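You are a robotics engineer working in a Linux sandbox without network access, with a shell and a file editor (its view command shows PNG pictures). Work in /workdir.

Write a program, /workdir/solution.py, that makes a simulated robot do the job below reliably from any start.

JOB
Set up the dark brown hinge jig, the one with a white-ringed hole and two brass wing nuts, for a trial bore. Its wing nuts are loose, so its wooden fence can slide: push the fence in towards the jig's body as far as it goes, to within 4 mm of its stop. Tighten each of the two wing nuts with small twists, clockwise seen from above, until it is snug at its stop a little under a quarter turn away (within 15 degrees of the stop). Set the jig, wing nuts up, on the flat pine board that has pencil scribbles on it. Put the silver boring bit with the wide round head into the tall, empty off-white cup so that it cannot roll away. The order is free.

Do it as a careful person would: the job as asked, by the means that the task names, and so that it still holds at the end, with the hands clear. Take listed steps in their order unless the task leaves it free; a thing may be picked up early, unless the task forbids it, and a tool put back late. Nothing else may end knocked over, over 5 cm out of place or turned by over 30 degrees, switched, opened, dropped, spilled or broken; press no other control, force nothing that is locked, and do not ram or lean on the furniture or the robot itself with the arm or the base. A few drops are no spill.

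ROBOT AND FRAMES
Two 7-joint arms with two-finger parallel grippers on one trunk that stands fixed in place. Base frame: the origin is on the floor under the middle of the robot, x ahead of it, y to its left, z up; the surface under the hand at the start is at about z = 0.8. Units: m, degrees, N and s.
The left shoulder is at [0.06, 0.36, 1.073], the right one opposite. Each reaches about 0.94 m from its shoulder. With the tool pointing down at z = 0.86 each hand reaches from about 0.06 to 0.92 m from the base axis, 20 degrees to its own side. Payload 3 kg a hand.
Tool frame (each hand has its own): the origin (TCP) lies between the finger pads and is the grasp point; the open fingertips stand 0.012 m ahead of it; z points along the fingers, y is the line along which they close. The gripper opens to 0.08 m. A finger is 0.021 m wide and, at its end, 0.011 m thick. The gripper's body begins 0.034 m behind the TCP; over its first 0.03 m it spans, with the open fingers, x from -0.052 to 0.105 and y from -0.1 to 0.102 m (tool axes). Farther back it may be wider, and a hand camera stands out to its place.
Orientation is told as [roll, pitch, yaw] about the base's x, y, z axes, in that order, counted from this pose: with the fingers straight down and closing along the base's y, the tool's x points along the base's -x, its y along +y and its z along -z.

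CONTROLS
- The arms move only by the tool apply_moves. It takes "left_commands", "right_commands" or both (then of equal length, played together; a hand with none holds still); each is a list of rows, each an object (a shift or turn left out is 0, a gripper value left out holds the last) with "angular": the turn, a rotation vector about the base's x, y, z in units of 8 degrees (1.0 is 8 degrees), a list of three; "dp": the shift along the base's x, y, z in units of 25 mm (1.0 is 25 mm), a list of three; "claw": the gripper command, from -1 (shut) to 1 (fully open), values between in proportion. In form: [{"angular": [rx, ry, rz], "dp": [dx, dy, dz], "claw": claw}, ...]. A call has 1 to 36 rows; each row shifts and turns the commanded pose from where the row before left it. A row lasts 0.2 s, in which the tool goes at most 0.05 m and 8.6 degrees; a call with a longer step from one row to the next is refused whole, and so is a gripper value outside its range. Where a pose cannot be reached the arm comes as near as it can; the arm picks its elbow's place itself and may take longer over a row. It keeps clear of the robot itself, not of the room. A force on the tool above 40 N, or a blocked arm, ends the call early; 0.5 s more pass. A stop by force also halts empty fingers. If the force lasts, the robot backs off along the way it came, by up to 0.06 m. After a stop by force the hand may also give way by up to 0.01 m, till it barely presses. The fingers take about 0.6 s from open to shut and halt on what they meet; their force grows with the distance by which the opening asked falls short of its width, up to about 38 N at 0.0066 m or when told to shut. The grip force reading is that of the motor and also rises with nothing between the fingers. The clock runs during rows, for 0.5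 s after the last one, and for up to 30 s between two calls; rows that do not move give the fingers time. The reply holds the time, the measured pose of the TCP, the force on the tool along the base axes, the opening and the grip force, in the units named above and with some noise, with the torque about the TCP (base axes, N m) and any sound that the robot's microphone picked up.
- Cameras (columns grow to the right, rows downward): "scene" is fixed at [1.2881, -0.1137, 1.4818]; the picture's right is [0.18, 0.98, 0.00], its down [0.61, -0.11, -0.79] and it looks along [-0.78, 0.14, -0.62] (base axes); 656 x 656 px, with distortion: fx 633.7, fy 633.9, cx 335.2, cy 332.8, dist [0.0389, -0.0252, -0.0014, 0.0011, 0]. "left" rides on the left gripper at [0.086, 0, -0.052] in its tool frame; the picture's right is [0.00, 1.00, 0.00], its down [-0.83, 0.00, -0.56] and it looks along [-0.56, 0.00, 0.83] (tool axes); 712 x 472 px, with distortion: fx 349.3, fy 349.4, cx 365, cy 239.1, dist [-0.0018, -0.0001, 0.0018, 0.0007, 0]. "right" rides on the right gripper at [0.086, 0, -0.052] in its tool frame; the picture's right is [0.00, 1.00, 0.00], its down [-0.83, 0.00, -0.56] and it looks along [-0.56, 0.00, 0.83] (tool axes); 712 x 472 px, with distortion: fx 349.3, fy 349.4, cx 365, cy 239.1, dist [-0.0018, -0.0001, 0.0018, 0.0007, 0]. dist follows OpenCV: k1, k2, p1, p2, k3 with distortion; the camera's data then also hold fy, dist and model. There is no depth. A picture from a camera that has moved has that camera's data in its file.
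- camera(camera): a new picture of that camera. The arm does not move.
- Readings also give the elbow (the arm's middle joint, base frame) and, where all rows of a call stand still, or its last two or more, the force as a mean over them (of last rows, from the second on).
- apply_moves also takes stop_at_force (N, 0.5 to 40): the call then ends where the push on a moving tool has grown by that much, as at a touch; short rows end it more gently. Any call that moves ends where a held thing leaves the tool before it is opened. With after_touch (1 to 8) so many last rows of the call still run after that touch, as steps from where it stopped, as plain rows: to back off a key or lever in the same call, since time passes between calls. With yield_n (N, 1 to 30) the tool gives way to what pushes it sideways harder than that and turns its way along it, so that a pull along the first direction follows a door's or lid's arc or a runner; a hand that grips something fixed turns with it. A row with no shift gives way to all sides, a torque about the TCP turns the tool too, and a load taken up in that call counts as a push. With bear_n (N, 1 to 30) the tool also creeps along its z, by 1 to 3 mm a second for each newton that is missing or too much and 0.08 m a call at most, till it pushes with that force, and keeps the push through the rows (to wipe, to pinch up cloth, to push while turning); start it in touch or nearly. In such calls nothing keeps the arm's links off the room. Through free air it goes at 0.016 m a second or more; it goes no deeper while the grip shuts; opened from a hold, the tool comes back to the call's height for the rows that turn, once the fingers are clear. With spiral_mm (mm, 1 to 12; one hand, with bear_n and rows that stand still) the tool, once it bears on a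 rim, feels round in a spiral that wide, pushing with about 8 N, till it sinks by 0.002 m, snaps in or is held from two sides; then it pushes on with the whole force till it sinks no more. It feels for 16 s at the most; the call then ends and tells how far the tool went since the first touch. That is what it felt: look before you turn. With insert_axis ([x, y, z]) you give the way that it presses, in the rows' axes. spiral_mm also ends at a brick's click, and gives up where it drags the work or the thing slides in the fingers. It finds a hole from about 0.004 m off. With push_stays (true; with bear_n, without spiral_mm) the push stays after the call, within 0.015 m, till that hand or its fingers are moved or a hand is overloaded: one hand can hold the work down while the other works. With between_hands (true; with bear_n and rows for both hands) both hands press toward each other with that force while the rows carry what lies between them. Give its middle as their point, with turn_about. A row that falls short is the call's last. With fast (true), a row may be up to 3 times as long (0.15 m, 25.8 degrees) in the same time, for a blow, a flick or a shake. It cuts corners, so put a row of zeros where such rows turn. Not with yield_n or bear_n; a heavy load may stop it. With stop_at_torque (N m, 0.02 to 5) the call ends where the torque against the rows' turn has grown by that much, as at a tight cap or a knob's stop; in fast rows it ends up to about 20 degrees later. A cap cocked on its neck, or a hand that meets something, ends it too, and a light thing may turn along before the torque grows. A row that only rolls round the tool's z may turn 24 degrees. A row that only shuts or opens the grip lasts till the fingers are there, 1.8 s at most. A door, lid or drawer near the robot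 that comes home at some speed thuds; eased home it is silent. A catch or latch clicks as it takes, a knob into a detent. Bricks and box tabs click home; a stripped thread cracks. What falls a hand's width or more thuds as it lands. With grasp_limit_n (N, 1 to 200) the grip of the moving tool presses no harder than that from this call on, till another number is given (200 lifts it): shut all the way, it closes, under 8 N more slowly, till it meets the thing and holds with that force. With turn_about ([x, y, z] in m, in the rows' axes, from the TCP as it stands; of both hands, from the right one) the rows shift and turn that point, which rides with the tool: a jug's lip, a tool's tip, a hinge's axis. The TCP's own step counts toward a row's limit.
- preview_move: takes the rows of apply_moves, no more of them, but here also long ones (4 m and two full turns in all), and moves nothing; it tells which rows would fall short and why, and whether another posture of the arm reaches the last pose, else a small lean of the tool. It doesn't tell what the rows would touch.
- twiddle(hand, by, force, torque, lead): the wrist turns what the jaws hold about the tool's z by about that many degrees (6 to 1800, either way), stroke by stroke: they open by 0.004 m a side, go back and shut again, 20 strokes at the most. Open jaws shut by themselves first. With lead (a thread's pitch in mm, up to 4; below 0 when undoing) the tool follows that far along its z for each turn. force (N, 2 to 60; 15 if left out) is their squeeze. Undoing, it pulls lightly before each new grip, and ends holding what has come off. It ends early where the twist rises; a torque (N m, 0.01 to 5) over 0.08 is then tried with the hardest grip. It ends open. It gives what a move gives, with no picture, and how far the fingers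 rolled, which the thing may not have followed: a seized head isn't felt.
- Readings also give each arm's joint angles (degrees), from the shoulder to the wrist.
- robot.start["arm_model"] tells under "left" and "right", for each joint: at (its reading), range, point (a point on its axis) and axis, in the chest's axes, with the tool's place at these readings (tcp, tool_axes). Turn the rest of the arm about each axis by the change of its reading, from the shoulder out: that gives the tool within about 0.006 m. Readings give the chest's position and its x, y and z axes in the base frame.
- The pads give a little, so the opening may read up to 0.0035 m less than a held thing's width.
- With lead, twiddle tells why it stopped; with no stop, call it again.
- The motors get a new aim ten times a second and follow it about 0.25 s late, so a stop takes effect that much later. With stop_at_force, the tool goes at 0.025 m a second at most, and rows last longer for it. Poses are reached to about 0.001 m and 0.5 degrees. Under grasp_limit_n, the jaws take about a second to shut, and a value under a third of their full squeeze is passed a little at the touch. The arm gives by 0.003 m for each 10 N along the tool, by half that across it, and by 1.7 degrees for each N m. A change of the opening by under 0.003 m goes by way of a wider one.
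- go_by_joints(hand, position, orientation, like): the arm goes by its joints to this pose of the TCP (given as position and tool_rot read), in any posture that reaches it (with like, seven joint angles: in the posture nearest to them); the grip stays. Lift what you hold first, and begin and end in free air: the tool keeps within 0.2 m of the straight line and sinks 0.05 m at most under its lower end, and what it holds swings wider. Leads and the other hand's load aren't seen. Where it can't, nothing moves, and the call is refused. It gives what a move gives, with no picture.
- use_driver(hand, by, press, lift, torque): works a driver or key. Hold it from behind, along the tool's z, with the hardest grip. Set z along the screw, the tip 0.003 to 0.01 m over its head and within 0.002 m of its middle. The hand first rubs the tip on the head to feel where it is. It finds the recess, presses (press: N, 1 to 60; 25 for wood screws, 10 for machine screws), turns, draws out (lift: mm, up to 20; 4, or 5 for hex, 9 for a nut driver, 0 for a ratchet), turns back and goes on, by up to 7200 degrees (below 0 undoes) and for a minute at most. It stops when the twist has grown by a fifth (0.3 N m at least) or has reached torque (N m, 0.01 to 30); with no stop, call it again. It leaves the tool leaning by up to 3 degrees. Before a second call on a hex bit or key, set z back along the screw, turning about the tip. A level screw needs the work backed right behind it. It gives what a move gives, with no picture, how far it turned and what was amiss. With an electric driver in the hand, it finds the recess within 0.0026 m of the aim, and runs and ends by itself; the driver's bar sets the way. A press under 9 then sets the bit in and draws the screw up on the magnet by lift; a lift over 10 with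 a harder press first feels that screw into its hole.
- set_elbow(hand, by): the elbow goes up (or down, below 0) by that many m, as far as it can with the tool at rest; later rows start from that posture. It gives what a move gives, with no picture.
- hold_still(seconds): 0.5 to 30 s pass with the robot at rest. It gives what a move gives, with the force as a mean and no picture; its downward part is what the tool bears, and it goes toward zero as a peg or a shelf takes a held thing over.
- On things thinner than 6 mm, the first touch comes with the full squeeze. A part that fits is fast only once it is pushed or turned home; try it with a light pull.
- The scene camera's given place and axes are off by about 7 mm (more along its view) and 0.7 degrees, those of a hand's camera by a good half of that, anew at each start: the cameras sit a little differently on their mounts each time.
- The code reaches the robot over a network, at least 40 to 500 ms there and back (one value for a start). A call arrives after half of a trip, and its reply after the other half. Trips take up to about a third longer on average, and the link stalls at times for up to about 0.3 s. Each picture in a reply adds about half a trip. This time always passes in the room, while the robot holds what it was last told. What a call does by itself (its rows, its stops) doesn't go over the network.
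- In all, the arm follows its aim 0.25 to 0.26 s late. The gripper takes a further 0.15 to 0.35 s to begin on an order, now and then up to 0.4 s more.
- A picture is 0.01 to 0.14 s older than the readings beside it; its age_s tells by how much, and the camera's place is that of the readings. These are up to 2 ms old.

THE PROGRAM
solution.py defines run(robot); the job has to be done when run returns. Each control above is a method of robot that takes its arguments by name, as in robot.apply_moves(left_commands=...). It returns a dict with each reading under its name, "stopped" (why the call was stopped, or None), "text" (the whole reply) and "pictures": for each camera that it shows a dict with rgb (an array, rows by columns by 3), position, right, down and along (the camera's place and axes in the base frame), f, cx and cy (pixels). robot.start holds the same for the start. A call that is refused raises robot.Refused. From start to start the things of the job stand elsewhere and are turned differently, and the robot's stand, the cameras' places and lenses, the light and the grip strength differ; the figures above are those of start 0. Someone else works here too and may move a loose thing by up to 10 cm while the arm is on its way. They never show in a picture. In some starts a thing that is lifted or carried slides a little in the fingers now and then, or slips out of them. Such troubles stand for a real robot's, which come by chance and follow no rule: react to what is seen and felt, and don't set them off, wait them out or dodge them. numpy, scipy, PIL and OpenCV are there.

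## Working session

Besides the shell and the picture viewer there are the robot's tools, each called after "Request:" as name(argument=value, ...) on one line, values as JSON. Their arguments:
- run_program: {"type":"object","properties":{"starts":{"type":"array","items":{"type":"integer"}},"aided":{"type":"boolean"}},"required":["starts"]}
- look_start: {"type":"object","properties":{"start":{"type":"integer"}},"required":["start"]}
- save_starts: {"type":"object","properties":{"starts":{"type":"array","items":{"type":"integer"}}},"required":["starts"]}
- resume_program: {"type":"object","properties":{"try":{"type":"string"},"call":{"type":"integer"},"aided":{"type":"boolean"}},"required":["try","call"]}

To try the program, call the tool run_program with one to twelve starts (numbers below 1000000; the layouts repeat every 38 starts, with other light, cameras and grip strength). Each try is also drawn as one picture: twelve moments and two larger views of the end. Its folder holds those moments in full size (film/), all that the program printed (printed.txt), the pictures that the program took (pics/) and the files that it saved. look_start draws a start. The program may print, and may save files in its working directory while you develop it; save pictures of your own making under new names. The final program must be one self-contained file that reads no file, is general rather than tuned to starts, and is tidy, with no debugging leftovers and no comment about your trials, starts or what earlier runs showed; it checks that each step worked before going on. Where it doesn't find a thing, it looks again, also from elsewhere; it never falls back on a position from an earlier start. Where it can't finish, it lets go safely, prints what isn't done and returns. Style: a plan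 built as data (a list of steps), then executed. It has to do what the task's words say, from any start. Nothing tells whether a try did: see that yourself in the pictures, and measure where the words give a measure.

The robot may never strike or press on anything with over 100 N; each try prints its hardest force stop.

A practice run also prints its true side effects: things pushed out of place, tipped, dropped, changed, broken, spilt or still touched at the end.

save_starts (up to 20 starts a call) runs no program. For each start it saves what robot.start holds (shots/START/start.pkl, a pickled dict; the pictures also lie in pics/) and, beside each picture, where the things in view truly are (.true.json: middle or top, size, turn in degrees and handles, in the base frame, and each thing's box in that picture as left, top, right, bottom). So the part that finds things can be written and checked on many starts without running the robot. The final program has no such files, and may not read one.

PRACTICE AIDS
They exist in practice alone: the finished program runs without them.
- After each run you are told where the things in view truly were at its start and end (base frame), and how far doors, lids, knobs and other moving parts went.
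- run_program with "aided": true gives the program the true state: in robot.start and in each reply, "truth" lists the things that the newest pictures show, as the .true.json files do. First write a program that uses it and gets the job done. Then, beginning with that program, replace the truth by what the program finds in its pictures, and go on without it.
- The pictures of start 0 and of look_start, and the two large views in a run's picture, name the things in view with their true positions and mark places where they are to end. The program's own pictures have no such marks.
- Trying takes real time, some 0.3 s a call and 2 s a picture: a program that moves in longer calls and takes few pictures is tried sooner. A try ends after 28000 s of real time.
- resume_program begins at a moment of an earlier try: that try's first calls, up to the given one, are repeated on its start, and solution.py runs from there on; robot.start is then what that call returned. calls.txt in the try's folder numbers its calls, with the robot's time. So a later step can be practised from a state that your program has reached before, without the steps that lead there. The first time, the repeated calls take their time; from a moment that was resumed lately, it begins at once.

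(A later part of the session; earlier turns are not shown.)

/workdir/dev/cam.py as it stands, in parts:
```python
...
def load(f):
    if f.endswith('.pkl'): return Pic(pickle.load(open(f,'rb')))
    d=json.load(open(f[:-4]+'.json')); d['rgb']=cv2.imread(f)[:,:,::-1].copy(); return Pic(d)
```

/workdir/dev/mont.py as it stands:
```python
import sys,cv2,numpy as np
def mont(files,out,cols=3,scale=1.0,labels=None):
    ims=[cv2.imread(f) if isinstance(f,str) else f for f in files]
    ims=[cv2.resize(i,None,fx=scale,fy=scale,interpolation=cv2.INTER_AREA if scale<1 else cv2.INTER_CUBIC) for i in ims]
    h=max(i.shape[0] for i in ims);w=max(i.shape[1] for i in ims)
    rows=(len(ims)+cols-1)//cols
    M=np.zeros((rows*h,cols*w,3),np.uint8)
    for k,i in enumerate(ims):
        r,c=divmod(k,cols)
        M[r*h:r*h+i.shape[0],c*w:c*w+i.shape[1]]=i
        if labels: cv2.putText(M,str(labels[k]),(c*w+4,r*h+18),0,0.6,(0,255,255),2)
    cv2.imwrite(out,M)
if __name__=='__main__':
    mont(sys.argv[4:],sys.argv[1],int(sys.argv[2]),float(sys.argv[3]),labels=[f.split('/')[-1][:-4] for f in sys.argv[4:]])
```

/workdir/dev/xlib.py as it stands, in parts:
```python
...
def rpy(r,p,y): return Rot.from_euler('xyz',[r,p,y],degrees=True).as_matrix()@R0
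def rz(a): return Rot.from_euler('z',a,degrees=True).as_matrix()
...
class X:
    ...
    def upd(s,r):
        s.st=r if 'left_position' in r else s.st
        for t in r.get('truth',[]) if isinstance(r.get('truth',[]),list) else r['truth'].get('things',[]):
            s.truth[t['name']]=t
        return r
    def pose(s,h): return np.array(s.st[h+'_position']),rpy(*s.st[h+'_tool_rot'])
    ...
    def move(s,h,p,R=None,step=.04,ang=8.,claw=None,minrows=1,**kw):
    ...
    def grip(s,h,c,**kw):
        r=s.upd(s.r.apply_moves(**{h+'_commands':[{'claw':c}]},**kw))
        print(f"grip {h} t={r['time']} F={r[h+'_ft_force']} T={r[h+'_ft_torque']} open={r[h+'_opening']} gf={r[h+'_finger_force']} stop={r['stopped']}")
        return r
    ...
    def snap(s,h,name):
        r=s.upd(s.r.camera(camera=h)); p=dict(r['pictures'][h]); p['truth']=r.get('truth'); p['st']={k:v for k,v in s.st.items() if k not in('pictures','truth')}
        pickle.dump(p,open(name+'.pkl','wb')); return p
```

View /workdir/dev/v.png

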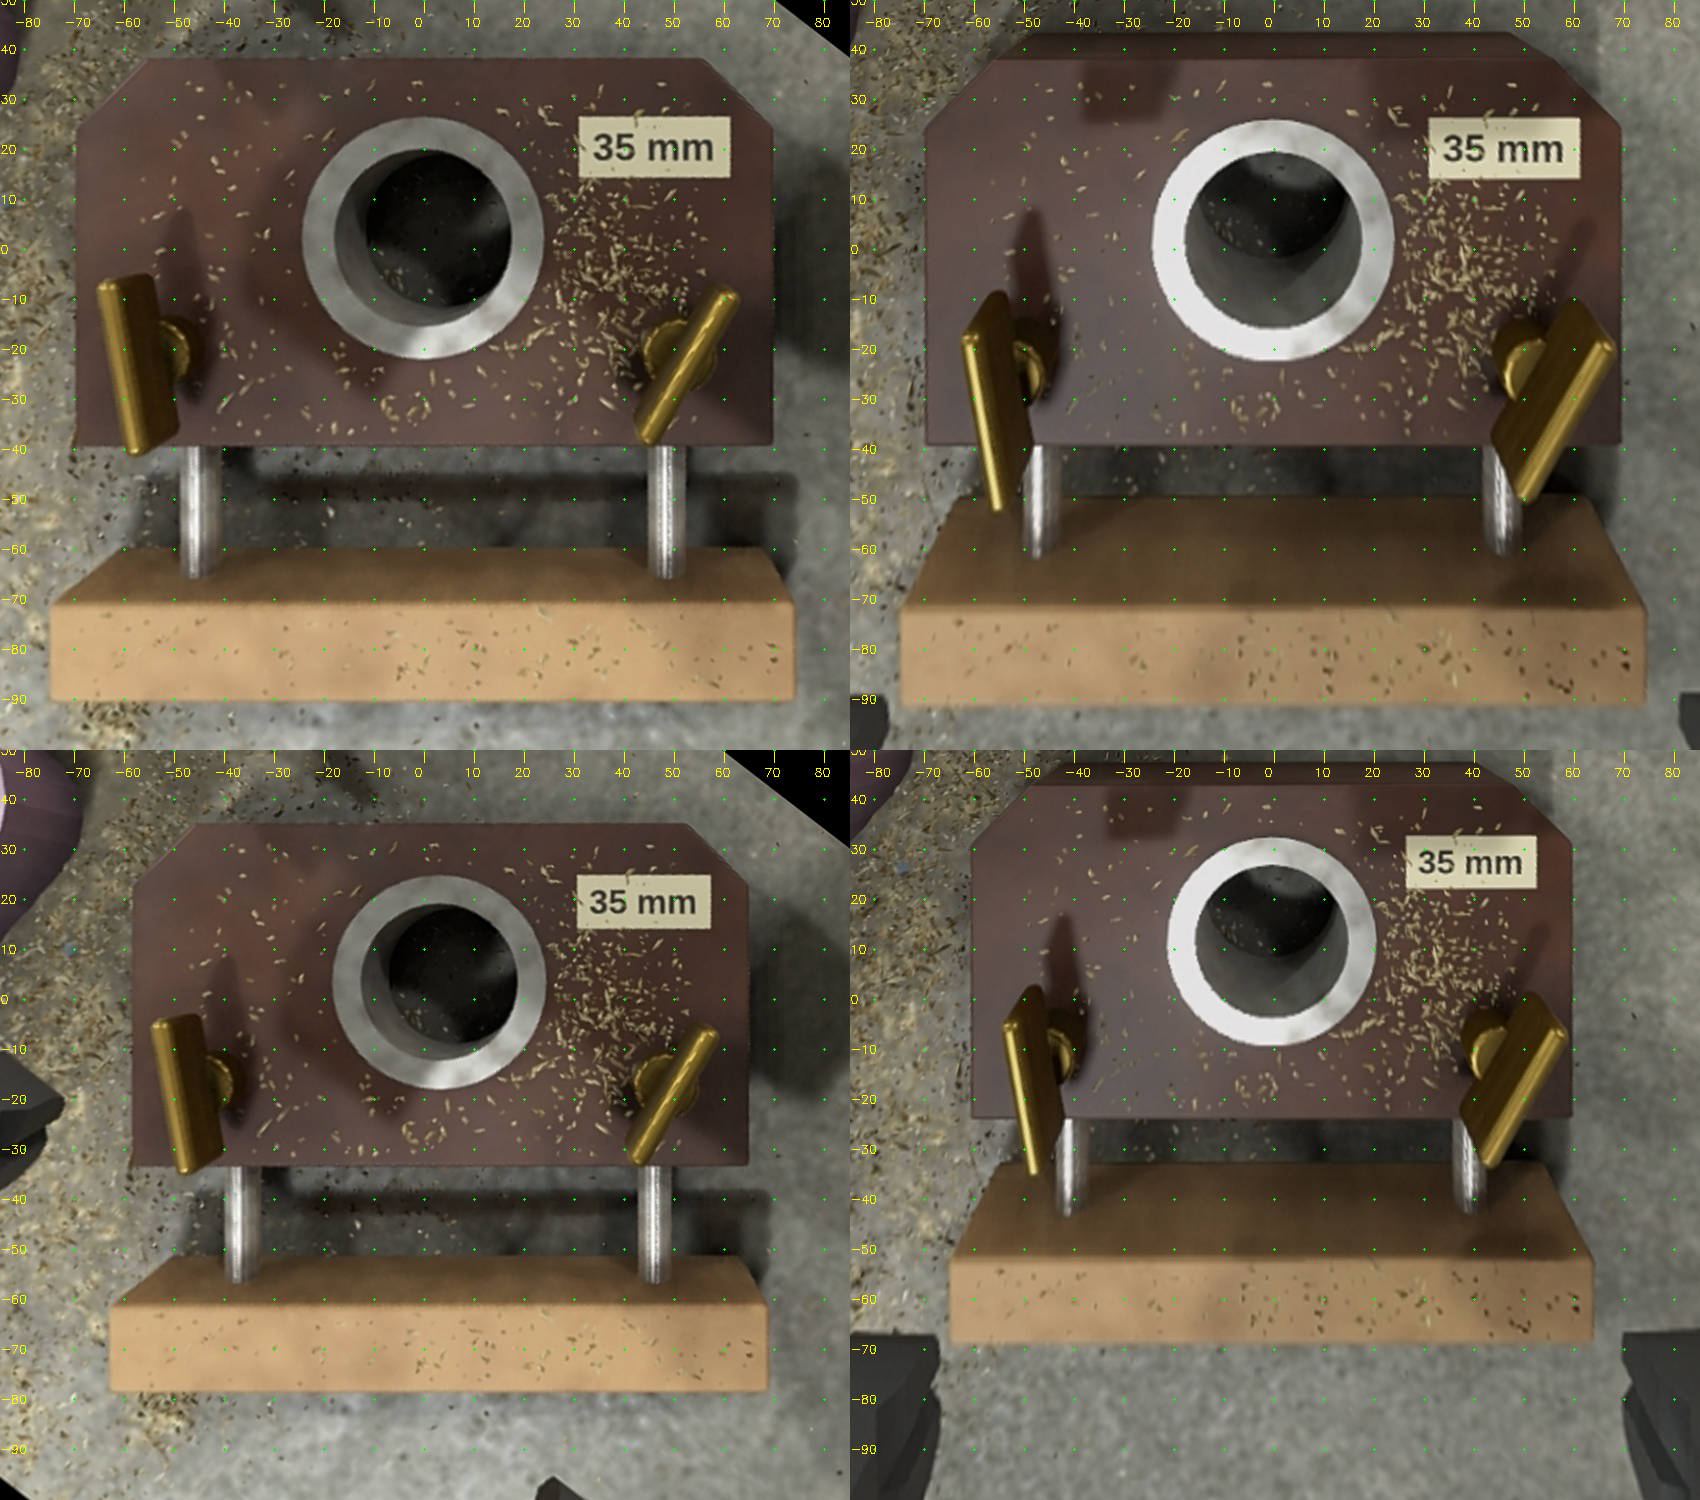

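```bash
cd /workdir; cat >> dev/xlib.py <<'E'
    def jig(s):
        t=s.truth; j=t['hinge boring jig']
        a=np.array(t['jig right wing cam']['pivot'])-np.array(t['jig left wing cam']['pivot'])
        print('   jig',j['centre'],j['yaw'],j['tilt'],'fence',t['jig fence']['now'],'wings',t['jig left wing cam']['now'],t['jig right wing cam']['now'])
        c=np.array(j['centre'])-[0,0,.012]; Rj=rz(j['yaw'])
        return (lambda x,y,z:c+Rj@np.array([x,y,z])),j['yaw']
def wrap(a,m=180): return (a+m/2)%m-m/2
E
cat > dev/x2.py <<'E'
def run(robot):
    x=X(robot); h='left'
    x.upd(robot.camera(camera='scene'))
    J,yaw=x.jig(); R=rpy(0,0,wrap(yaw))
    x.move(h,J(0,-.108,.08),R,claw=-1); x.move(h,J(0,-.108,.02),R,step=.02); x.jig()
    for k in range(1,6):
        x.move(h,J(0,-.104+.004*k,.02),R,step=.002); print('   mean',x.upd(robot.hold_still(seconds=.5))['left_mean force']); x.jig()
    x.move(h,J(0,-.095,.06),R,step=.02)
    J,yaw=x.jig(); R=rpy(0,0,wrap(yaw)); f=x.truth['jig fence']['now']
    y=(-.0695-f-.012)/2
    x.move(h,J(0,y,.045),R,claw=1,minrows=5);x.move(h,J(0,y,.045),R); x.snap(h,'b0')
    x.move(h,J(0,y,.019),R,step=.005,stop_at_force=8); x.jig(); x.snap(h,'b1')
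    for lim in (3,6,10,20,200):
        x.grip(h,-1,grasp_limit_n=lim); x.jig()
    x.snap(h,'b2')
    p,_=x.pose(h); x.move(h,p+[0,0,.03],R,step=.01); print('   mean',x.upd(robot.hold_still(seconds=1))['left_mean force'],x.st['left_ft_torque']); x.jig(); x.snap('scene','b3')
    x.move(h,p,R,step=.01); x.grip(h,.7); x.move(h,p+[0,0,.05],R); 
    for sx,a0 in((-.05,100),(.05,60)):
        J,yaw=x.jig(); w=wrap(yaw+a0-30)+30
        x.move(h,J(sx,-.019,.08),rpy(0,0,w),claw=-.4); x.move(h,J(sx,-.019,.042),rpy(0,0,w),step=.02);x.move(h,J(sx,-.019,.042),rpy(0,0,w))
        x.grip(h,-1,grasp_limit_n=20); x.jig()
        for k in range(1,10):
            x.move(h,J(sx,-.019,.042),rpy(0,0,w-10*k),ang=4); x.jig()
        x.snap(h,f'b4{a0}')
        x.grip(h,-.4); x.move(h,J(sx,-.019,.09)); x.jig()
    x.snap('scene','b5')
E
cat dev/xlib.py dev/x2.py > solution.py
```

```text
(no output)
```

Request:
run_program(starts=[1], aided=true)

```text
start 1: the program ran to its end; ended at 76 s after 64 calls; force stops 0; side effects: none; picture: runs/005_start1/film.png
truly, at the start (base frame, m): jig fence middle [0.784, 0.172, 0.813], slid to 0.02 (shut 0.0, open 0.02); jig right wing cam middle [0.708, 0.174, 0.833], turned to 80.0 degrees (shut 0.0, open 80.0); jig left wing cam middle [0.772, 0.097, 0.833], turned to 80.0 degrees (shut 0.0, open 80.0); hinge boring jig middle [0.725, 0.123, 0.812], turned 129.0 degrees; pencil-marked pine board middle [0.49, 0.054, 0.809], turned 112.0 degrees; hinge cup bit middle [0.258, -0.237, 0.818], turned -9.0 degrees; mixing cup middle [0.391, 0.337, 0.845], turned 44.0 degrees; left long clamp screw handle middle [0.651, -0.118, 0.852], turned to 0.0 degrees (shut -3888.0, open 216.0); left long clamp clutch tab middle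 [0.689, -0.083, 0.853], turned to -0.0 degrees (shut 0.0, open 9.0); left long clamp sliding jaw middle [0.704, -0.066, 0.853], slid to 0.8765 (shut 0.068, open 1.0); left long clamp swivel pad middle [0.758, -0.124, 0.852], slid to 0.0 (shut -0.027, open 0.002); steel nail middle [0.565, 0.31, 0.846], slid to 0.0 (shut -0.012, open 0.02); copper nail middle [0.565, 0.44, 0.846], slid to 0.0 (shut -0.012, open 0.02); pine block with nails middle [0.565, 0.37, 0.819], turned -90.0 degrees; corner block middle [0.834, -0.134, 0.838], turned -90.0 degrees; sander switch middle [0.705, 0.409, 0.857], slid to 0.0 (shut 0.0, open 0.016)
truly, at the end (base frame, m): jig fence middle [0.773, 0.154, 0.813], slid to 0.0 (shut 0.0, open 0.02); jig right wing cam middle [0.716, 0.179, 0.833], turned to 16.2 degrees (shut 0.0, open 80.0); jig left wing cam middle [0.765, 0.092, 0.833], turned to 18.1 degrees (shut 0.0, open 80.0); hinge boring jig middle [0.724, 0.126, 0.812], turned 119.0 degrees; pencil-marked pine board middle [0.49, 0.054, 0.809], turned 112.0 degrees; hinge cup bit middle [0.258, -0.237, 0.818], turned -9.0 degrees; mixing cup middle [0.391, 0.337, 0.845], turned 44.0 degrees; steel nail middle [0.565, 0.31, 0.846], slid to 0.0 (shut -0.012, open 0.02); cordless palm sander middle [0.74, 0.416, 0.855], turned -90.0 degrees; sander pad middle [0.74, 0.4, 0.808], turned to 0.0 degrees (shut 0.0, open 360.0); left long clamp sliding jaw middle [0.704, -0.066, 0.853], slid to 0.8765 (shut 0.068, open 1.0); pine block with nails middle [0.565, 0.37, 0.819], turned -90.0 degrees; left long clamp clutch tab middle [0.689, -0.083, 0.853], turned to -0.0 degrees (shut 0.0, open 9.0); left long clamp screw handle middle [0.651, -0.118, 0.852], turned to 0.0 degrees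 (shut -3888.0, open 216.0); wood chip middle [0.953, 0.043, 0.802], turned -90.0 degrees; copper nail middle [0.565, 0.44, 0.846], slid to 0.0 (shut -0.012, open 0.02)
truly, parts that move: jig fence slides from 0 (shut) to 20 (open) mm: 20 at the start, -0 to 20 on the way, 0 at the end; jig right wing cam turns from 0 (shut) to 80 (open) degrees: 80 at the start, 16.2 to 80 on the way, 16.2 at the end; jig left wing cam turns from 0 (shut) to 80 (open) degrees: 80 at the start, 18.1 to 80 on the way, 18.1 at the end; left long clamp screw handle turns from -3888 (shut) to 216 (open) degrees: 0 at the start, 0 to 0 on the way, 0 at the end; left long clamp clutch tab turns from 0 (shut) to 9 (open) degrees: -0 at the start, -0 to -0 on the way, -0 at the end; left long clamp sliding jaw slides from 68 (shut) to 1000 (open) mm: 876.5 at the start, 876.5 to 876.5 on the way, 876.5 at the end; left long clamp swivel pad slides from -27 (shut) to 2 (open) mm: 0 at the start, 0 to 0 on the way, 0 at the end; steel nail slides from -12 (shut) to 20 (open) mm: 0 at the start, 0 to 0 on the way, 0 at the end
eal=1.7
move left t=59.9 err=[-0.4  0.2  0.1] rot=[-0.5, 0.1, 2.9] F=[0.2, 0.1, 0.3] T=[0.03, -0.02, 0.03] open=0.0245 gf=0.0 stop=None pics=[] real=0.8
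grip left t=61.3 F=[-0.4, 0.2, -0.8] T=[0.04, 0.03, 0.0] open=0.0134 gf=19.5 stop=None
   jig [0.727, 0.128, 0.812] 123.0 0 fence 0.0 wings 18.1 80.0
move left t=63.2 err=[ 0.3 -0.1 -0.2] rot=[0.2, 0.1, -6.8] F=[-1.4, -0.6, -0.1] T=[-0.01, -0.02, -0.03] open=0.0135 gf=20.0 stop=None pics=[] real=2.6
   jig [0.727, 0.127, 0.812] 122.0 0 fence 0.0 wings 18.1 78.4
move left t=64.4 err=[0.4 0.8 0.5] rot=[0.2, 0.1, -16.8] F=[0.0, 0.1, 1.0] T=[0.0, 0.0, -0.02] open=0.0135 gf=19.7 stop=None pics=[] real=2.5
   jig [0.727, 0.128, 0.812] 122.0 0 fence 0.0 wings 18.1 70.3
move left t=65.5 err=[ 0.3 -0.8  0.1] rot=[-0.1, -0.1, -27.2] F=[0.3, -0.1, 0.0] T=[0.02, 0.02, 0.03] open=0.0135 gf=20.0 stop=None pics=[] real=2.0
   jig [0.727, 0.126, 0.812] 122.0 0 fence 0.0 wings 18.1 63.1
move left t=66.8 err=[-0.2  1.1  1.4] rot=[0.0, -0.3, -37.1] F=[0.5, 1.4, -0.7] T=[0.02, -0.04, 0.01] open=0.0135 gf=20.0 stop=None pics=[] real=2.0
   jig [0.727, 0.127, 0.812] 121.0 0 fence 0.0 wings 18.1 56.2
move left t=68.0 err=[ 0.2  0.1 -0.1] rot=[0.4, 0.2, -46.9] F=[0.7, 2.6, 2.1] T=[0.0, -0.03, 0.01] open=0.0135 gf=19.7 stop=None pics=[] real=1.8
   jig [0.726, 0.126, 0.812] 122.0 0 fence 0.0 wings 18.1 46.3
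move left t=69.9 err=[-0.3 -0.3 -0.1] rot=[-0.1, 0.1, -56.7] F=[0.3, 1.0, 2.3] T=[0.03, 0.01, -0.02] open=0.0135 gf=20.2 stop=None pics=[] real=2.9
   jig [0.726, 0.126, 0.812] 122.0 0 fence 0.0 wings 18.1 36.0
move left t=71.1 err=[-0.3 -0.6 -0. ] rot=[0.0, -0.2, -67.5] F=[0.7, -0.1, 2.2] T=[-0.01, 0.01, -0.05] open=0.0134 gf=19.3 stop=None pics=[] real=2.4
   jig [0.726, 0.126, 0.812] 122.0 0 fence 0.0 wings 18.1 31.0
move left t=72.3 err=[ 0.3  0.2 -0.3] rot=[-0.2, 0.1, -76.7] F=[0.2, -0.1, 3.1] T=[0.06, 0.03, 0.03] open=0.0135 gf=19.7 stop=None pics=[] real=2.0
   jig [0.725, 0.127, 0.812] 120.0 0 fence 0.0 wings 18.1 25.4
move left t=73.5 err=[ 0.6 -0.1 -0.3] rot=[-0.1, 0.1, -86.9] F=[3.3, 0.4, 3.0] T=[0.05, 0.05, 0.09] open=0.0135 gf=20.0 stop=None pics=[] real=2.0
   jig [0.724, 0.126, 0.812] 119.0 0 fence 0.0 wings 18.1 16.2
grip left t=74.7 F=[-0.4, -0.9, 0.5] T=[-0.03, 0.0, -0.01] open=0.0242 gf=0.0 stop=None
move left t=75.7 err=[-0.3 -0.4  0.1] rot=[-0.1, 0.1, -86.9] F=[-0.5, 0.1, -1.0] T=[0.01, 0.01, -0.03] open=0.0242 gf=0.2 stop=None pics=[] real=0.9
   jig [0.724, 0.126, 0.812] 119.0 0 fence 0.0 wings 18.1 16.2
```

```bash
cd /workdir; sed -e 's/ pics=.*//' -e 's/move left //' -e 's/ stop=None//' runs/005_start1/printed.txt | head -72; python3 - <<'E'
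import sys,pickle;sys.path.insert(0,'dev')
from mont import mont
L=lambda n:pickle.load(open(f'runs/005_start1/{n}.pkl','rb'))['rgb'][:,:,::-1].copy()
mont([L(n) for n in ['b0','b1','b2','b4100','b460']]+[L('b3')[184:]],'dev/v.png',3,.8)
E
```

```text
   jig [0.725, 0.123, 0.812] 129.0 0 fence 0.02 wings 80.0 80.0
t=3.2 err=[-1.1 -0.1 -0.5] rot=[0.1, 0.0, -51.1] F=[-0.5, -0.2, 0.3] T=[-0.01, -0.03, -0.02] open=0.0001 gf=15.9
t=4.4 err=[0.8 0.  1.2] rot=[0.0, 0.0, -51.0] F=[-1.8, 0.2, 4.9] T=[-0.05, 0.12, -0.07] open=0.0001 gf=15.7
   jig [0.725, 0.123, 0.813] 129.0 1 fence 0.0198 wings 80.0 80.0
t=6.0 err=[0.7 0.7 1. ] rot=[0.0, 0.0, -50.9] F=[1.9, 0.8, 4.1] T=[-0.07, 0.05, 0.01] open=0.0001 gf=16.1
   mean [1.49, 0.33, 4.3]
   jig [0.725, 0.123, 0.813] 129.0 1 fence 0.0135 wings 80.0 80.0
t=8.2 err=[0.3 0.6 1.1] rot=[0.0, -0.1, -50.9] F=[0.0, 0.2, 3.7] T=[-0.06, 0.12, 0.02] open=0.0001 gf=16.0
   mean [1.38, 0.71, 3.7]
   jig [0.725, 0.123, 0.813] 129.0 1 fence 0.0094 wings 80.0 80.0
t=10.4 err=[1.1 0.8 0.8] rot=[0.0, -0.1, -50.9] F=[-0.1, 1.9, 6.4] T=[-0.08, 0.11, -0.02] open=0.0001 gf=15.3
   mean [0.94, 2.4, 6.68]
   jig [0.725, 0.123, 0.813] 129.0 1 fence 0.0061 wings 80.0 80.0
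t=12.7 err=[-0.8 -0.6  0.7] rot=[-0.1, -0.1, -51.0] F=[0.7, 2.2, 7.4] T=[-0.11, 0.14, 0.01] open=0.0001 gf=15.5
   mean [0.96, 2.14, 7.4]
   jig [0.725, 0.123, 0.813] 129.0 2 fence -0.0 wings 80.0 80.0
t=14.7 err=[1.2 1.1 1.3] rot=[0.0, -0.2, -50.9] F=[4.4, 3.4, 7.6] T=[-0.11, 0.14, 0.02] open=0.0001 gf=15.4
   mean [3.1, 3.26, 8.15]
   jig [0.725, 0.123, 0.812] 129.0 0 fence -0.0 wings 80.0 80.0
t=16.7 err=[-2.3 -1.7 -5.3] rot=[0.1, 0.5, -51.0] F=[0.1, 0.1, 0.3] T=[-0.01, 0.0, 0.01] open=0.0001 gf=15.3
   jig [0.725, 0.123, 0.812] 129.0 0 fence -0.0 wings 80.0 80.0
t=18.3 err=[ 0.  -0.8 -0.2] rot=[0.2, 0.1, -51.3] F=[0.2, 0.5, 1.0] T=[-0.03, 0.01, 0.04] open=0.0801 gf=0.2
t=19.1 err=[-0.3  0.7 -0.3] rot=[0.0, -0.3, -50.8] F=[-0.9, -0.1, -0.4] T=[0.01, 0.01, 0.01] open=0.0801 gf=0.1
t=20.9 err=[-0.2 -0.6  0.9] rot=[0.0, 0.1, -51.3] F=[0.2, 0.4, 0.6] T=[-0.05, 0.03, 0.01] open=0.08 gf=0.2
   jig [0.725, 0.123, 0.812] 129.0 0 fence -0.0 wings 80.0 80.0
grip left t=25.3 F=[-0.5, 0.3, -0.4] T=[0.0, 0.02, 0.06] open=0.0538 gf=2.6
   jig [0.724, 0.122, 0.812] 129.0 0 fence -0.0 wings 80.0 80.0
grip left t=26.6 F=[-0.1, 0.4, 1.0] T=[-0.02, -0.11, 0.07] open=0.0538 gf=6.9
   jig [0.724, 0.122, 0.812] 129.0 0 fence -0.0 wings 80.0 80.0
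grip left t=27.9 F=[0.7, 0.7, 0.9] T=[-0.04, -0.13, 0.05] open=0.054 gf=9.4
   jig [0.724, 0.123, 0.812] 129.0 0 fence -0.0 wings 80.0 80.0
grip left t=29.2 F=[1.9, -0.1, -0.6] T=[0.08, -0.04, -0.02] open=0.0538 gf=17.6
   jig [0.724, 0.123, 0.812] 129.0 0 fence -0.0 wings 80.0 80.0
grip left t=30.4 F=[-1.7, -0.9, -0.9] T=[-0.15, -0.18, -0.11] open=0.0538 gf=22.8
   jig [0.723, 0.123, 0.812] 129.0 0 fence -0.0 wings 80.0 80.0
t=31.9 err=[0.4 0.  0. ] rot=[0.1, 0.0, -51.2] F=[-0.5, -0.5, -5.4] T=[0.07, -0.09, -0.03] open=0.0538 gf=22.9
   mean [0.15, 0.06, -4.2] [0.1, -0.1, 0.03]
   jig [0.724, 0.122, 0.842] 129.0 0 fence -0.0 wings 80.0 80.0
t=34.8 err=[-0.2  0.   0.1] rot=[-0.1, 0.2, -50.7] F=[-0.9, 0.2, -2.5] T=[0.15, -0.04, 0.03] open=0.0538 gf=22.5
grip left t=35.9 F=[-0.3, 0.3, 0.5] T=[-0.01, 0.0, -0.01] open=0.068 gf=0.0
t=37.0 err=[ 0.4  0.  -1. ] rot=[-0.1, 0.1, -51.2] F=[-0.8, 0.2, 0.9] T=[-0.01, -0.01, 0.01] open=0.068 gf=0.0
   jig [0.724, 0.122, 0.812] 129.0 0 fence -0.0 wings 80.0 80.0
t=40.2 err=[-1.   0.   0.2] rot=[-0.1, 0.0, 49.3] F=[-0.1, 0.7, 0.6] T=[0.03, 0.02, 0.0] open=0.0235 gf=0.1
t=41.2 err=[0.5 0.5 0.2] rot=[-0.1, -0.1, 49.1] F=[-0.4, 0.5, 0.3] T=[0.0, 0.01, -0.02] open=0.0235 gf=0.1
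t=42.0 err=[-0.6  0.  -0.5] rot=[-0.1, -0.1, 49.1] F=[-1.3, 1.2, -0.8] T=[0.03, 0.0, 0.02] open=0.0235 gf=0.0
grip left t=43.3 F=[0.1, 0.6, -0.6] T=[0.01, 0.04, 0.0] open=0.0135 gf=18.8
   jig [0.724, 0.122, 0.812] 129.0 0 fence 0.0 wings 80.0 80.0
t=44.5 err=[-0.3  0.3 -0.1] rot=[-0.1, 0.3, 38.7] F=[-1.4, -1.2, 0.4] T=[-0.03, 0.0, 0.02] open=0.0136 gf=19.0
   jig [0.724, 0.122, 0.812] 130.0 0 fence 0.0 wings 80.0 80.0
t=45.6 err=[0.1 0.4 0.1] rot=[-0.1, -0.3, 29.0] F=[1.2, 0.6, 0.0] T=[-0.01, 0.01, 0.01] open=0.0136 gf=19.1
   jig [0.724, 0.122, 0.812] 130.0 0 fence 0.0 wings 72.3 80.0
t=46.8 err=[ 0.1 -0.6 -0. ] rot=[0.0, 0.1, 19.0] F=[1.9, -1.7, 0.5] T=[-0.01, 0.0, 0.0] open=0.0136 gf=19.4
   jig [0.725, 0.122, 0.812] 129.0 0 fence 0.0 wings 63.9 80.0
t=48.0 err=[-0.  -0.4  0.1] rot=[0.1, 0.1, 9.2] F=[0.9, -0.1, -0.5] T=[-0.02, -0.03, -0.02] open=0.0136 gf=19.2
   jig [0.725, 0.122, 0.812] 129.0 0 fence 0.0 wings 54.1 80.0
t=49.2 err=[0.4 0.8 0.5] rot=[0.1, 0.1, -1.0] F=[-0.4, 0.5, -0.1] T=[-0.03, 0.03, 0.06] open=0.0136 gf=18.8
   jig [0.725, 0.123, 0.812] 129.0 0 fence 0.0 wings 44.7 80.0
t=50.3 err=[-0.4 -0.6 -0. ] rot=[0.2, 0.1, -10.8] F=[-0.1, 0.3, 0.0] T=[0.01, 0.0, 0.02] open=0.0136 gf=18.9
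   jig [0.725, 0.122, 0.812] 128.0 0 fence 0.0 wings 36.9 80.0
t=51.5 err=[ 0.4 -0.3  0.2] rot=[-0.2, 0.0, -21.1] F=[-0.1, -1.3, 0.1] T=[-0.06, 0.02, -0.02] open=0.0135 gf=18.4
   jig [0.725, 0.122, 0.812] 128.0 0 fence 0.0 wings 33.2 80.0
t=52.7 err=[-0.3 -0.3  0.2] rot=[-0.2, 0.0, -30.9] F=[-0.2, -0.5, 1.0] T=[0.05, -0.03, -0.01] open=0.0135 gf=19.2
   jig [0.725, 0.123, 0.812] 127.0 0 fence 0.0 wings 24.4 80.0
t=53.8 err=[-0.3  0.8 -0. ] rot=[0.0, 0.0, -41.2] F=[-1.8, -0.5, 3.2] T=[0.03, 0.14, 0.12] open=0.0136 gf=19.4
   jig [0.727, 0.127, 0.812] 123.0 0 fence 0.0 wings 18.1 80.0
grip left t=55.4 F=[0.6, 0.5, -0.2] T=[-0.02, 0.0, 0.0] open=0.0245 gf=0.1
t=56.4 err=[ 0.7  0.6 -0.3] rot=[0.0, 0.0, -41.1] F=[2.1, -0.3, -0.2] T=[-0.03, 0.02, 0.03] open=0.0245 gf=0.1
   jig [0.727, 0.127, 0.812] 123.0 0 fence 0.0 wings 18.1 80.0
   jig [0.727, 0.127, 0.812] 123.0 0 fence 0.0 wings 18.1 80.0
t=58.1 err=[-0.6 -0.5  0.3] rot=[0.2, -0.1, 2.9] F=[-0.3, 0.3, 0.0] T=[-0.01, 0.02, 0.02] open=0.0245 gf=0.1
t=59.1 err=[ 0.6 -1.3  0.5] rot=[0.2, -0.2, 2.9] F=[-0.7, 0.1, -0.1] T=[-0.01, -0.07, -0.03] open=0.0245 gf=0.0
t=59.9 err=[-0.4  0.2  0.1] rot=[-0.5, 0.1, 2.9] F=[0.2, 0.1, 0.3] T=[0.03, -0.02, 0.03] open=0.0245 gf=0.0
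```

View /workdir/dev/v.png

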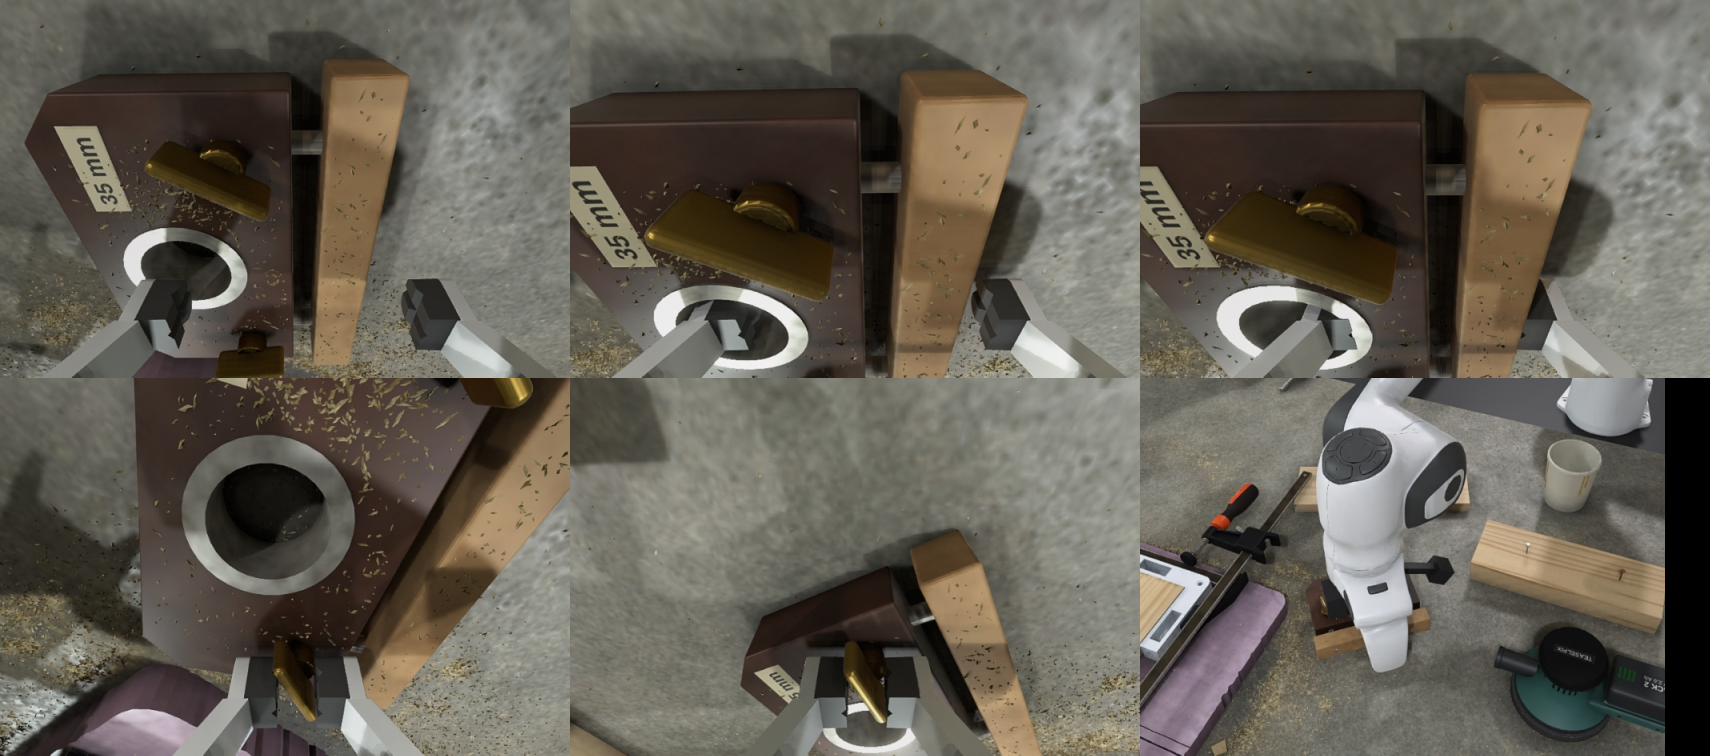

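```bash
cd /workdir; grep -n "37.0" runs/005_start1/calls.txt; cat > dev/x3.py <<'E'
def run(robot):
    x=X(robot); h='left'
    x.upd(robot.camera(camera='scene'))
    for sx,a0 in((-.05,100),(.05,60)):
        J,yaw=x.jig(); w=wrap(yaw+a0-30)+30
        x.move(h,J(sx,-.019,.08),rpy(0,0,w),claw=-.4); x.move(h,J(sx,-.019,.0465),rpy(0,0,w),step=.02);x.move(h,J(sx,-.019,.0465),rpy(0,0,w))
        x.grip(h,-1,grasp_limit_n=200); x.jig()
        kw={} if sx<0 else dict(bear_n=15)
        for k in range(1,12):
            p=J(sx,-.019,.0465)
            if kw: p[2]=x.pose(h)[0][2]
            r=x.move(h,p,rpy(0,0,w-9*k),ang=3,**kw); print('  z',r['left_position'][2]); x.jig()
        print(r['text'][-700:])
        x.snap(h,f'b4{a0}')
        x.grip(h,-.4); x.move(h,J(sx,-.019,.09)); x.jig()
E
cat dev/xlib.py dev/x3.py > solution.py; sed -n 28,36p runs/005_start1/calls.txt
```

```text
31:31 37.0 s apply_moves
28 33.5 s camera
29 34.8 s apply_moves
30 35.9 s apply_moves
31 37.0 s apply_moves
32 40.2 s apply_moves
33 41.2 s apply_moves
34 42.0 s apply_moves
35 43.3 s apply_moves
36 44.5 s apply_moves
```

Request:
resume_program(try="005_start1", call=31, aided=true)

```text
start 1: the program ran to its end; ended at 81 s after 37 calls; force stops 0; side effects: none; picture: runs/006_start1/film.png
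truly, at the start (base frame, m): jig fence middle [0.784, 0.172, 0.813], slid to 0.02 (shut 0.0, open 0.02); jig right wing cam middle [0.708, 0.174, 0.833], turned to 80.0 degrees (shut 0.0, open 80.0); jig left wing cam middle [0.772, 0.097, 0.833], turned to 80.0 degrees (shut 0.0, open 80.0); hinge boring jig middle [0.725, 0.123, 0.812], turned 129.0 degrees; pencil-marked pine board middle [0.49, 0.054, 0.809], turned 112.0 degrees; hinge cup bit middle [0.258, -0.237, 0.818], turned -9.0 degrees; mixing cup middle [0.391, 0.337, 0.845], turned 44.0 degrees; left long clamp screw handle middle [0.651, -0.118, 0.852], turned to 0.0 degrees (shut -3888.0, open 216.0); left long clamp clutch tab middle [0.689, -0.083, 0.853], turned to -0.0 degrees (shut 0.0, open 9.0); left long clamp sliding jaw middle [0.704, -0.066, 0.853], slid to 0.8765 (shut 0.068, open 1.0); left long clamp swivel pad middle [0.758, -0.124, 0.852], slid to 0.0 (shut -0.027, open 0.002); steel nail middle [0.565, 0.31, 0.846], slid to 0.0 (shut -0.012, open 0.02); copper nail middle [0.565, 0.44, 0.846], slid to 0.0 (shut -0.012, open 0.02); pine block with nails middle [0.565, 0.37, 0.819], turned -90.0 degrees; corner block middle [0.834, -0.134, 0.838], turned -90.0 degrees; sander switch middle [0.705, 0.409, 0.857], slid to 0.0 (shut 0.0, open 0.016)
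truly, at the end (base frame, m): jig fence middle [0.786, 0.139, 0.813], slid to 0.0 (shut 0.0, open 0.02); jig right wing cam middle [0.76, 0.195, 0.833], turned to -0.0 degrees (shut 0.0, open 80.0); jig left wing cam middle [0.739, 0.098, 0.833], turned to 13.8 degrees (shut 0.0, open 80.0); hinge boring jig middle [0.731, 0.151, 0.812], turned 78.0 degrees; pencil-marked pine board middle [0.49, 0.054, 0.809], turned 112.0 degrees; hinge cup bit middle [0.258, -0.237, 0.818], turned -9.0 degrees; mixing cup middle [0.391, 0.337, 0.845], turned 44.0 degrees; cordless palm sander middle [0.74, 0.416, 0.855], turned -90.0 degrees; sander pad middle [0.74, 0.4, 0.808], turned to 0.0 degrees (shut 0.0, open 360.0); steel nail middle [0.565, 0.31, 0.846], slid to 0.0 (shut -0.012, open 0.02); wood chip middle [0.953, 0.043, 0.802], turned -90.0 degrees; left long clamp sliding jaw middle [0.704, -0.066, 0.853], slid to 0.8765 (shut 0.068, open 1.0); pine block with nails middle [0.565, 0.37, 0.819], turned -90.0 degrees; left long clamp clutch tab middle [0.689, -0.083, 0.853], turned to -0.0 degrees (shut 0.0, open 9.0); left long clamp screw handle middle [0.651, -0.118, 0.852], turned to 0.0 degrees (shut -3888.0, open 216.0); battery pack middle [0.74, 0.483, 0.866], turned -90.0 degrees
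truly, parts that move: jig fence slides from 0 (shut) to 20 (open) mm: 20 at the start, -0 to 20 on the way, 0 at the end; jig right wing cam turns from 0 (shut) to 80 (open) degrees: 80 at the start, -0 to 80 on the way, -0 at the end; jig left wing cam turns from 0 (shut) to 80 (open) degrees: 80 at the start, 13.8 to 80 on the way, 13.8 at the end; left long clamp screw handle turns from -3888 (shut) to 216 (open) degrees: 0 at the start, 0 to 0 on the way, 0 at the end; left long clamp clutch tab turns from 0 (shut) to 9 (open) degrees: -0 at the start, -0 to -0 on the way, -0 at the end; left long clamp sliding jaw slides from 68 (shut) to 1000 (open) mm: 876.5 at the start, 876.5 to 876.5 on the way, 876.5 at the end; left long clamp swivel pad slides from -27 (shut) to 2 (open) mm: 0 at the start, 0 to 0 on the way, 0 at the end; steel nail slides from -12 (shut) to 20 (open) mm: 0 at the start, 0 to 0 on the way, 0 at the end
[3.5, -0.2, 13.9] T=[-0.1, -0.04, 0.03] open=0.0043 gf=23.2 stop=None pics=[] real=2.1
  z 0.8457
   jig [0.746, 0.142, 0.812] 96.0 0 fence -0.0 wings 13.8 35.0
move left t=71.2 err=[ 0.5 -0.2 -0.1] rot=[-0.2, 0.0, -77.7] F=[6.3, -0.4, 14.5] T=[0.0, -0.07, 0.06] open=0.0043 gf=23.3 stop=None pics=[] real=1.9
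  z 0.8456
   jig [0.746, 0.142, 0.812] 96.0 0 fence 0.0 wings 13.8 26.5
move left t=72.6 err=[ 0.2 -0.2 -0.1] rot=[0.1, 0.1, -86.9] F=[7.3, -2.8, 15.8] T=[-0.01, -0.02, 0.17] open=0.0043 gf=23.0 stop=None pics=[] real=2.3
  z 0.8455
   jig [0.746, 0.142, 0.812] 96.0 0 fence 0.0 wings 13.8 17.4
move left t=74.0 err=[-0.6 -0.2 -0.2] rot=[0.1, 0.0, -96.0] F=[3.7, -1.2, 13.8] T=[-0.03, -0.02, 0.23] open=0.0043 gf=23.0 stop=None pics=[] real=3.1
  z 0.8453
   jig [0.745, 0.143, 0.812] 95.0 0 fence 0.0 wings 13.8 9.1
move left t=75.3 err=[-0.7 -0.1  0. ] rot=[0.3, 0.1, -104.8] F=[5.3, -2.0, 13.5] T=[-0.03, 0.02, 0.23] open=0.0043 gf=23.4 stop=None pics=[] real=2.3
  z 0.8453
   jig [0.745, 0.143, 0.812] 95.0 0 fence 0.0 wings 13.8 0.4
move left t=76.7 err=[-0.2  1.7 -0.3] rot=[-0.5, 0.1, -113.7] F=[-1.6, 0.5, 16.1] T=[-0.14, -0.01, 0.36] open=0.0044 gf=22.7 stop=None pics=[] real=2.2
  z 0.845
   jig [0.738, 0.147, 0.812] 87.0 0 fence -0.0 wings 13.8 -0.0
move left t=78.1 err=[ 0.   1.3 -0.8] rot=[-0.2, 0.1, -122.9] F=[1.3, 2.6, 14.2] T=[-0.07, 0.07, 0.37] open=0.0044 gf=23.0 stop=None pics=[] real=2.1
  z 0.8442
   jig [0.731, 0.151, 0.812] 78.0 0 fence 0.0 wings 13.8 -0.0
: [-0.2, 0.1, -122.9]
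left_ft_force: [1.3, 2.6, 14.2]
left_ft_torque: [-0.07, 0.07, 0.37]
left_opening: 0.0044
left_finger_force: 23.0
left_joint angles: [-4.5, 48.7, 23.0, 83.3, -21.9, 52.6, -98.0]
left_elbow: [0.3492, 0.3519, 1.2256]
right_position: [0.633, -0.1044, 1.1387]
right_tool_rot: [0.0, 0.0, 0.0]
right_ft_force: [-0.1, -0.4, 0.2]
right_ft_torque: [-0.01, 0.0, 0.01]
right_opening: 0.08
right_finger_force: 0.0
right_joint angles: [19.0, 12.3, 5.6, 92.7, -1.2, 75.1, 24.8]
right_elbow: [0.1967, -0.305, 1.3618]
left joints allow a turn about the tool's z of: [120.0, -250.0]
chest position: [-0.0007, -0.0001, 1.0731]
chest axes: [[1.0, 0.0, 0.0004], [0.0, 1.0, 0.0], [-0.0004, 0.0, 1.0]]
grip left t=79.8 F=[-0.1, 0.9, -0.2] T=[-0.01, 0.01, -0.03] open=0.0241 gf=0.0 stop=None
move left t=80.9 err=[-3.  -1.1 -9.9] rot=[-0.5, -0.3, -123.7] F=[-0.2, -0.7, 0.1] T=[0.01, -0.04, 0.0] open=0.0241 gf=0.2 stop=None pics=[] real=1.1
   jig [0.731, 0.151, 0.812] 78.0 0 fence 0.0 wings 13.8 -0.0
```

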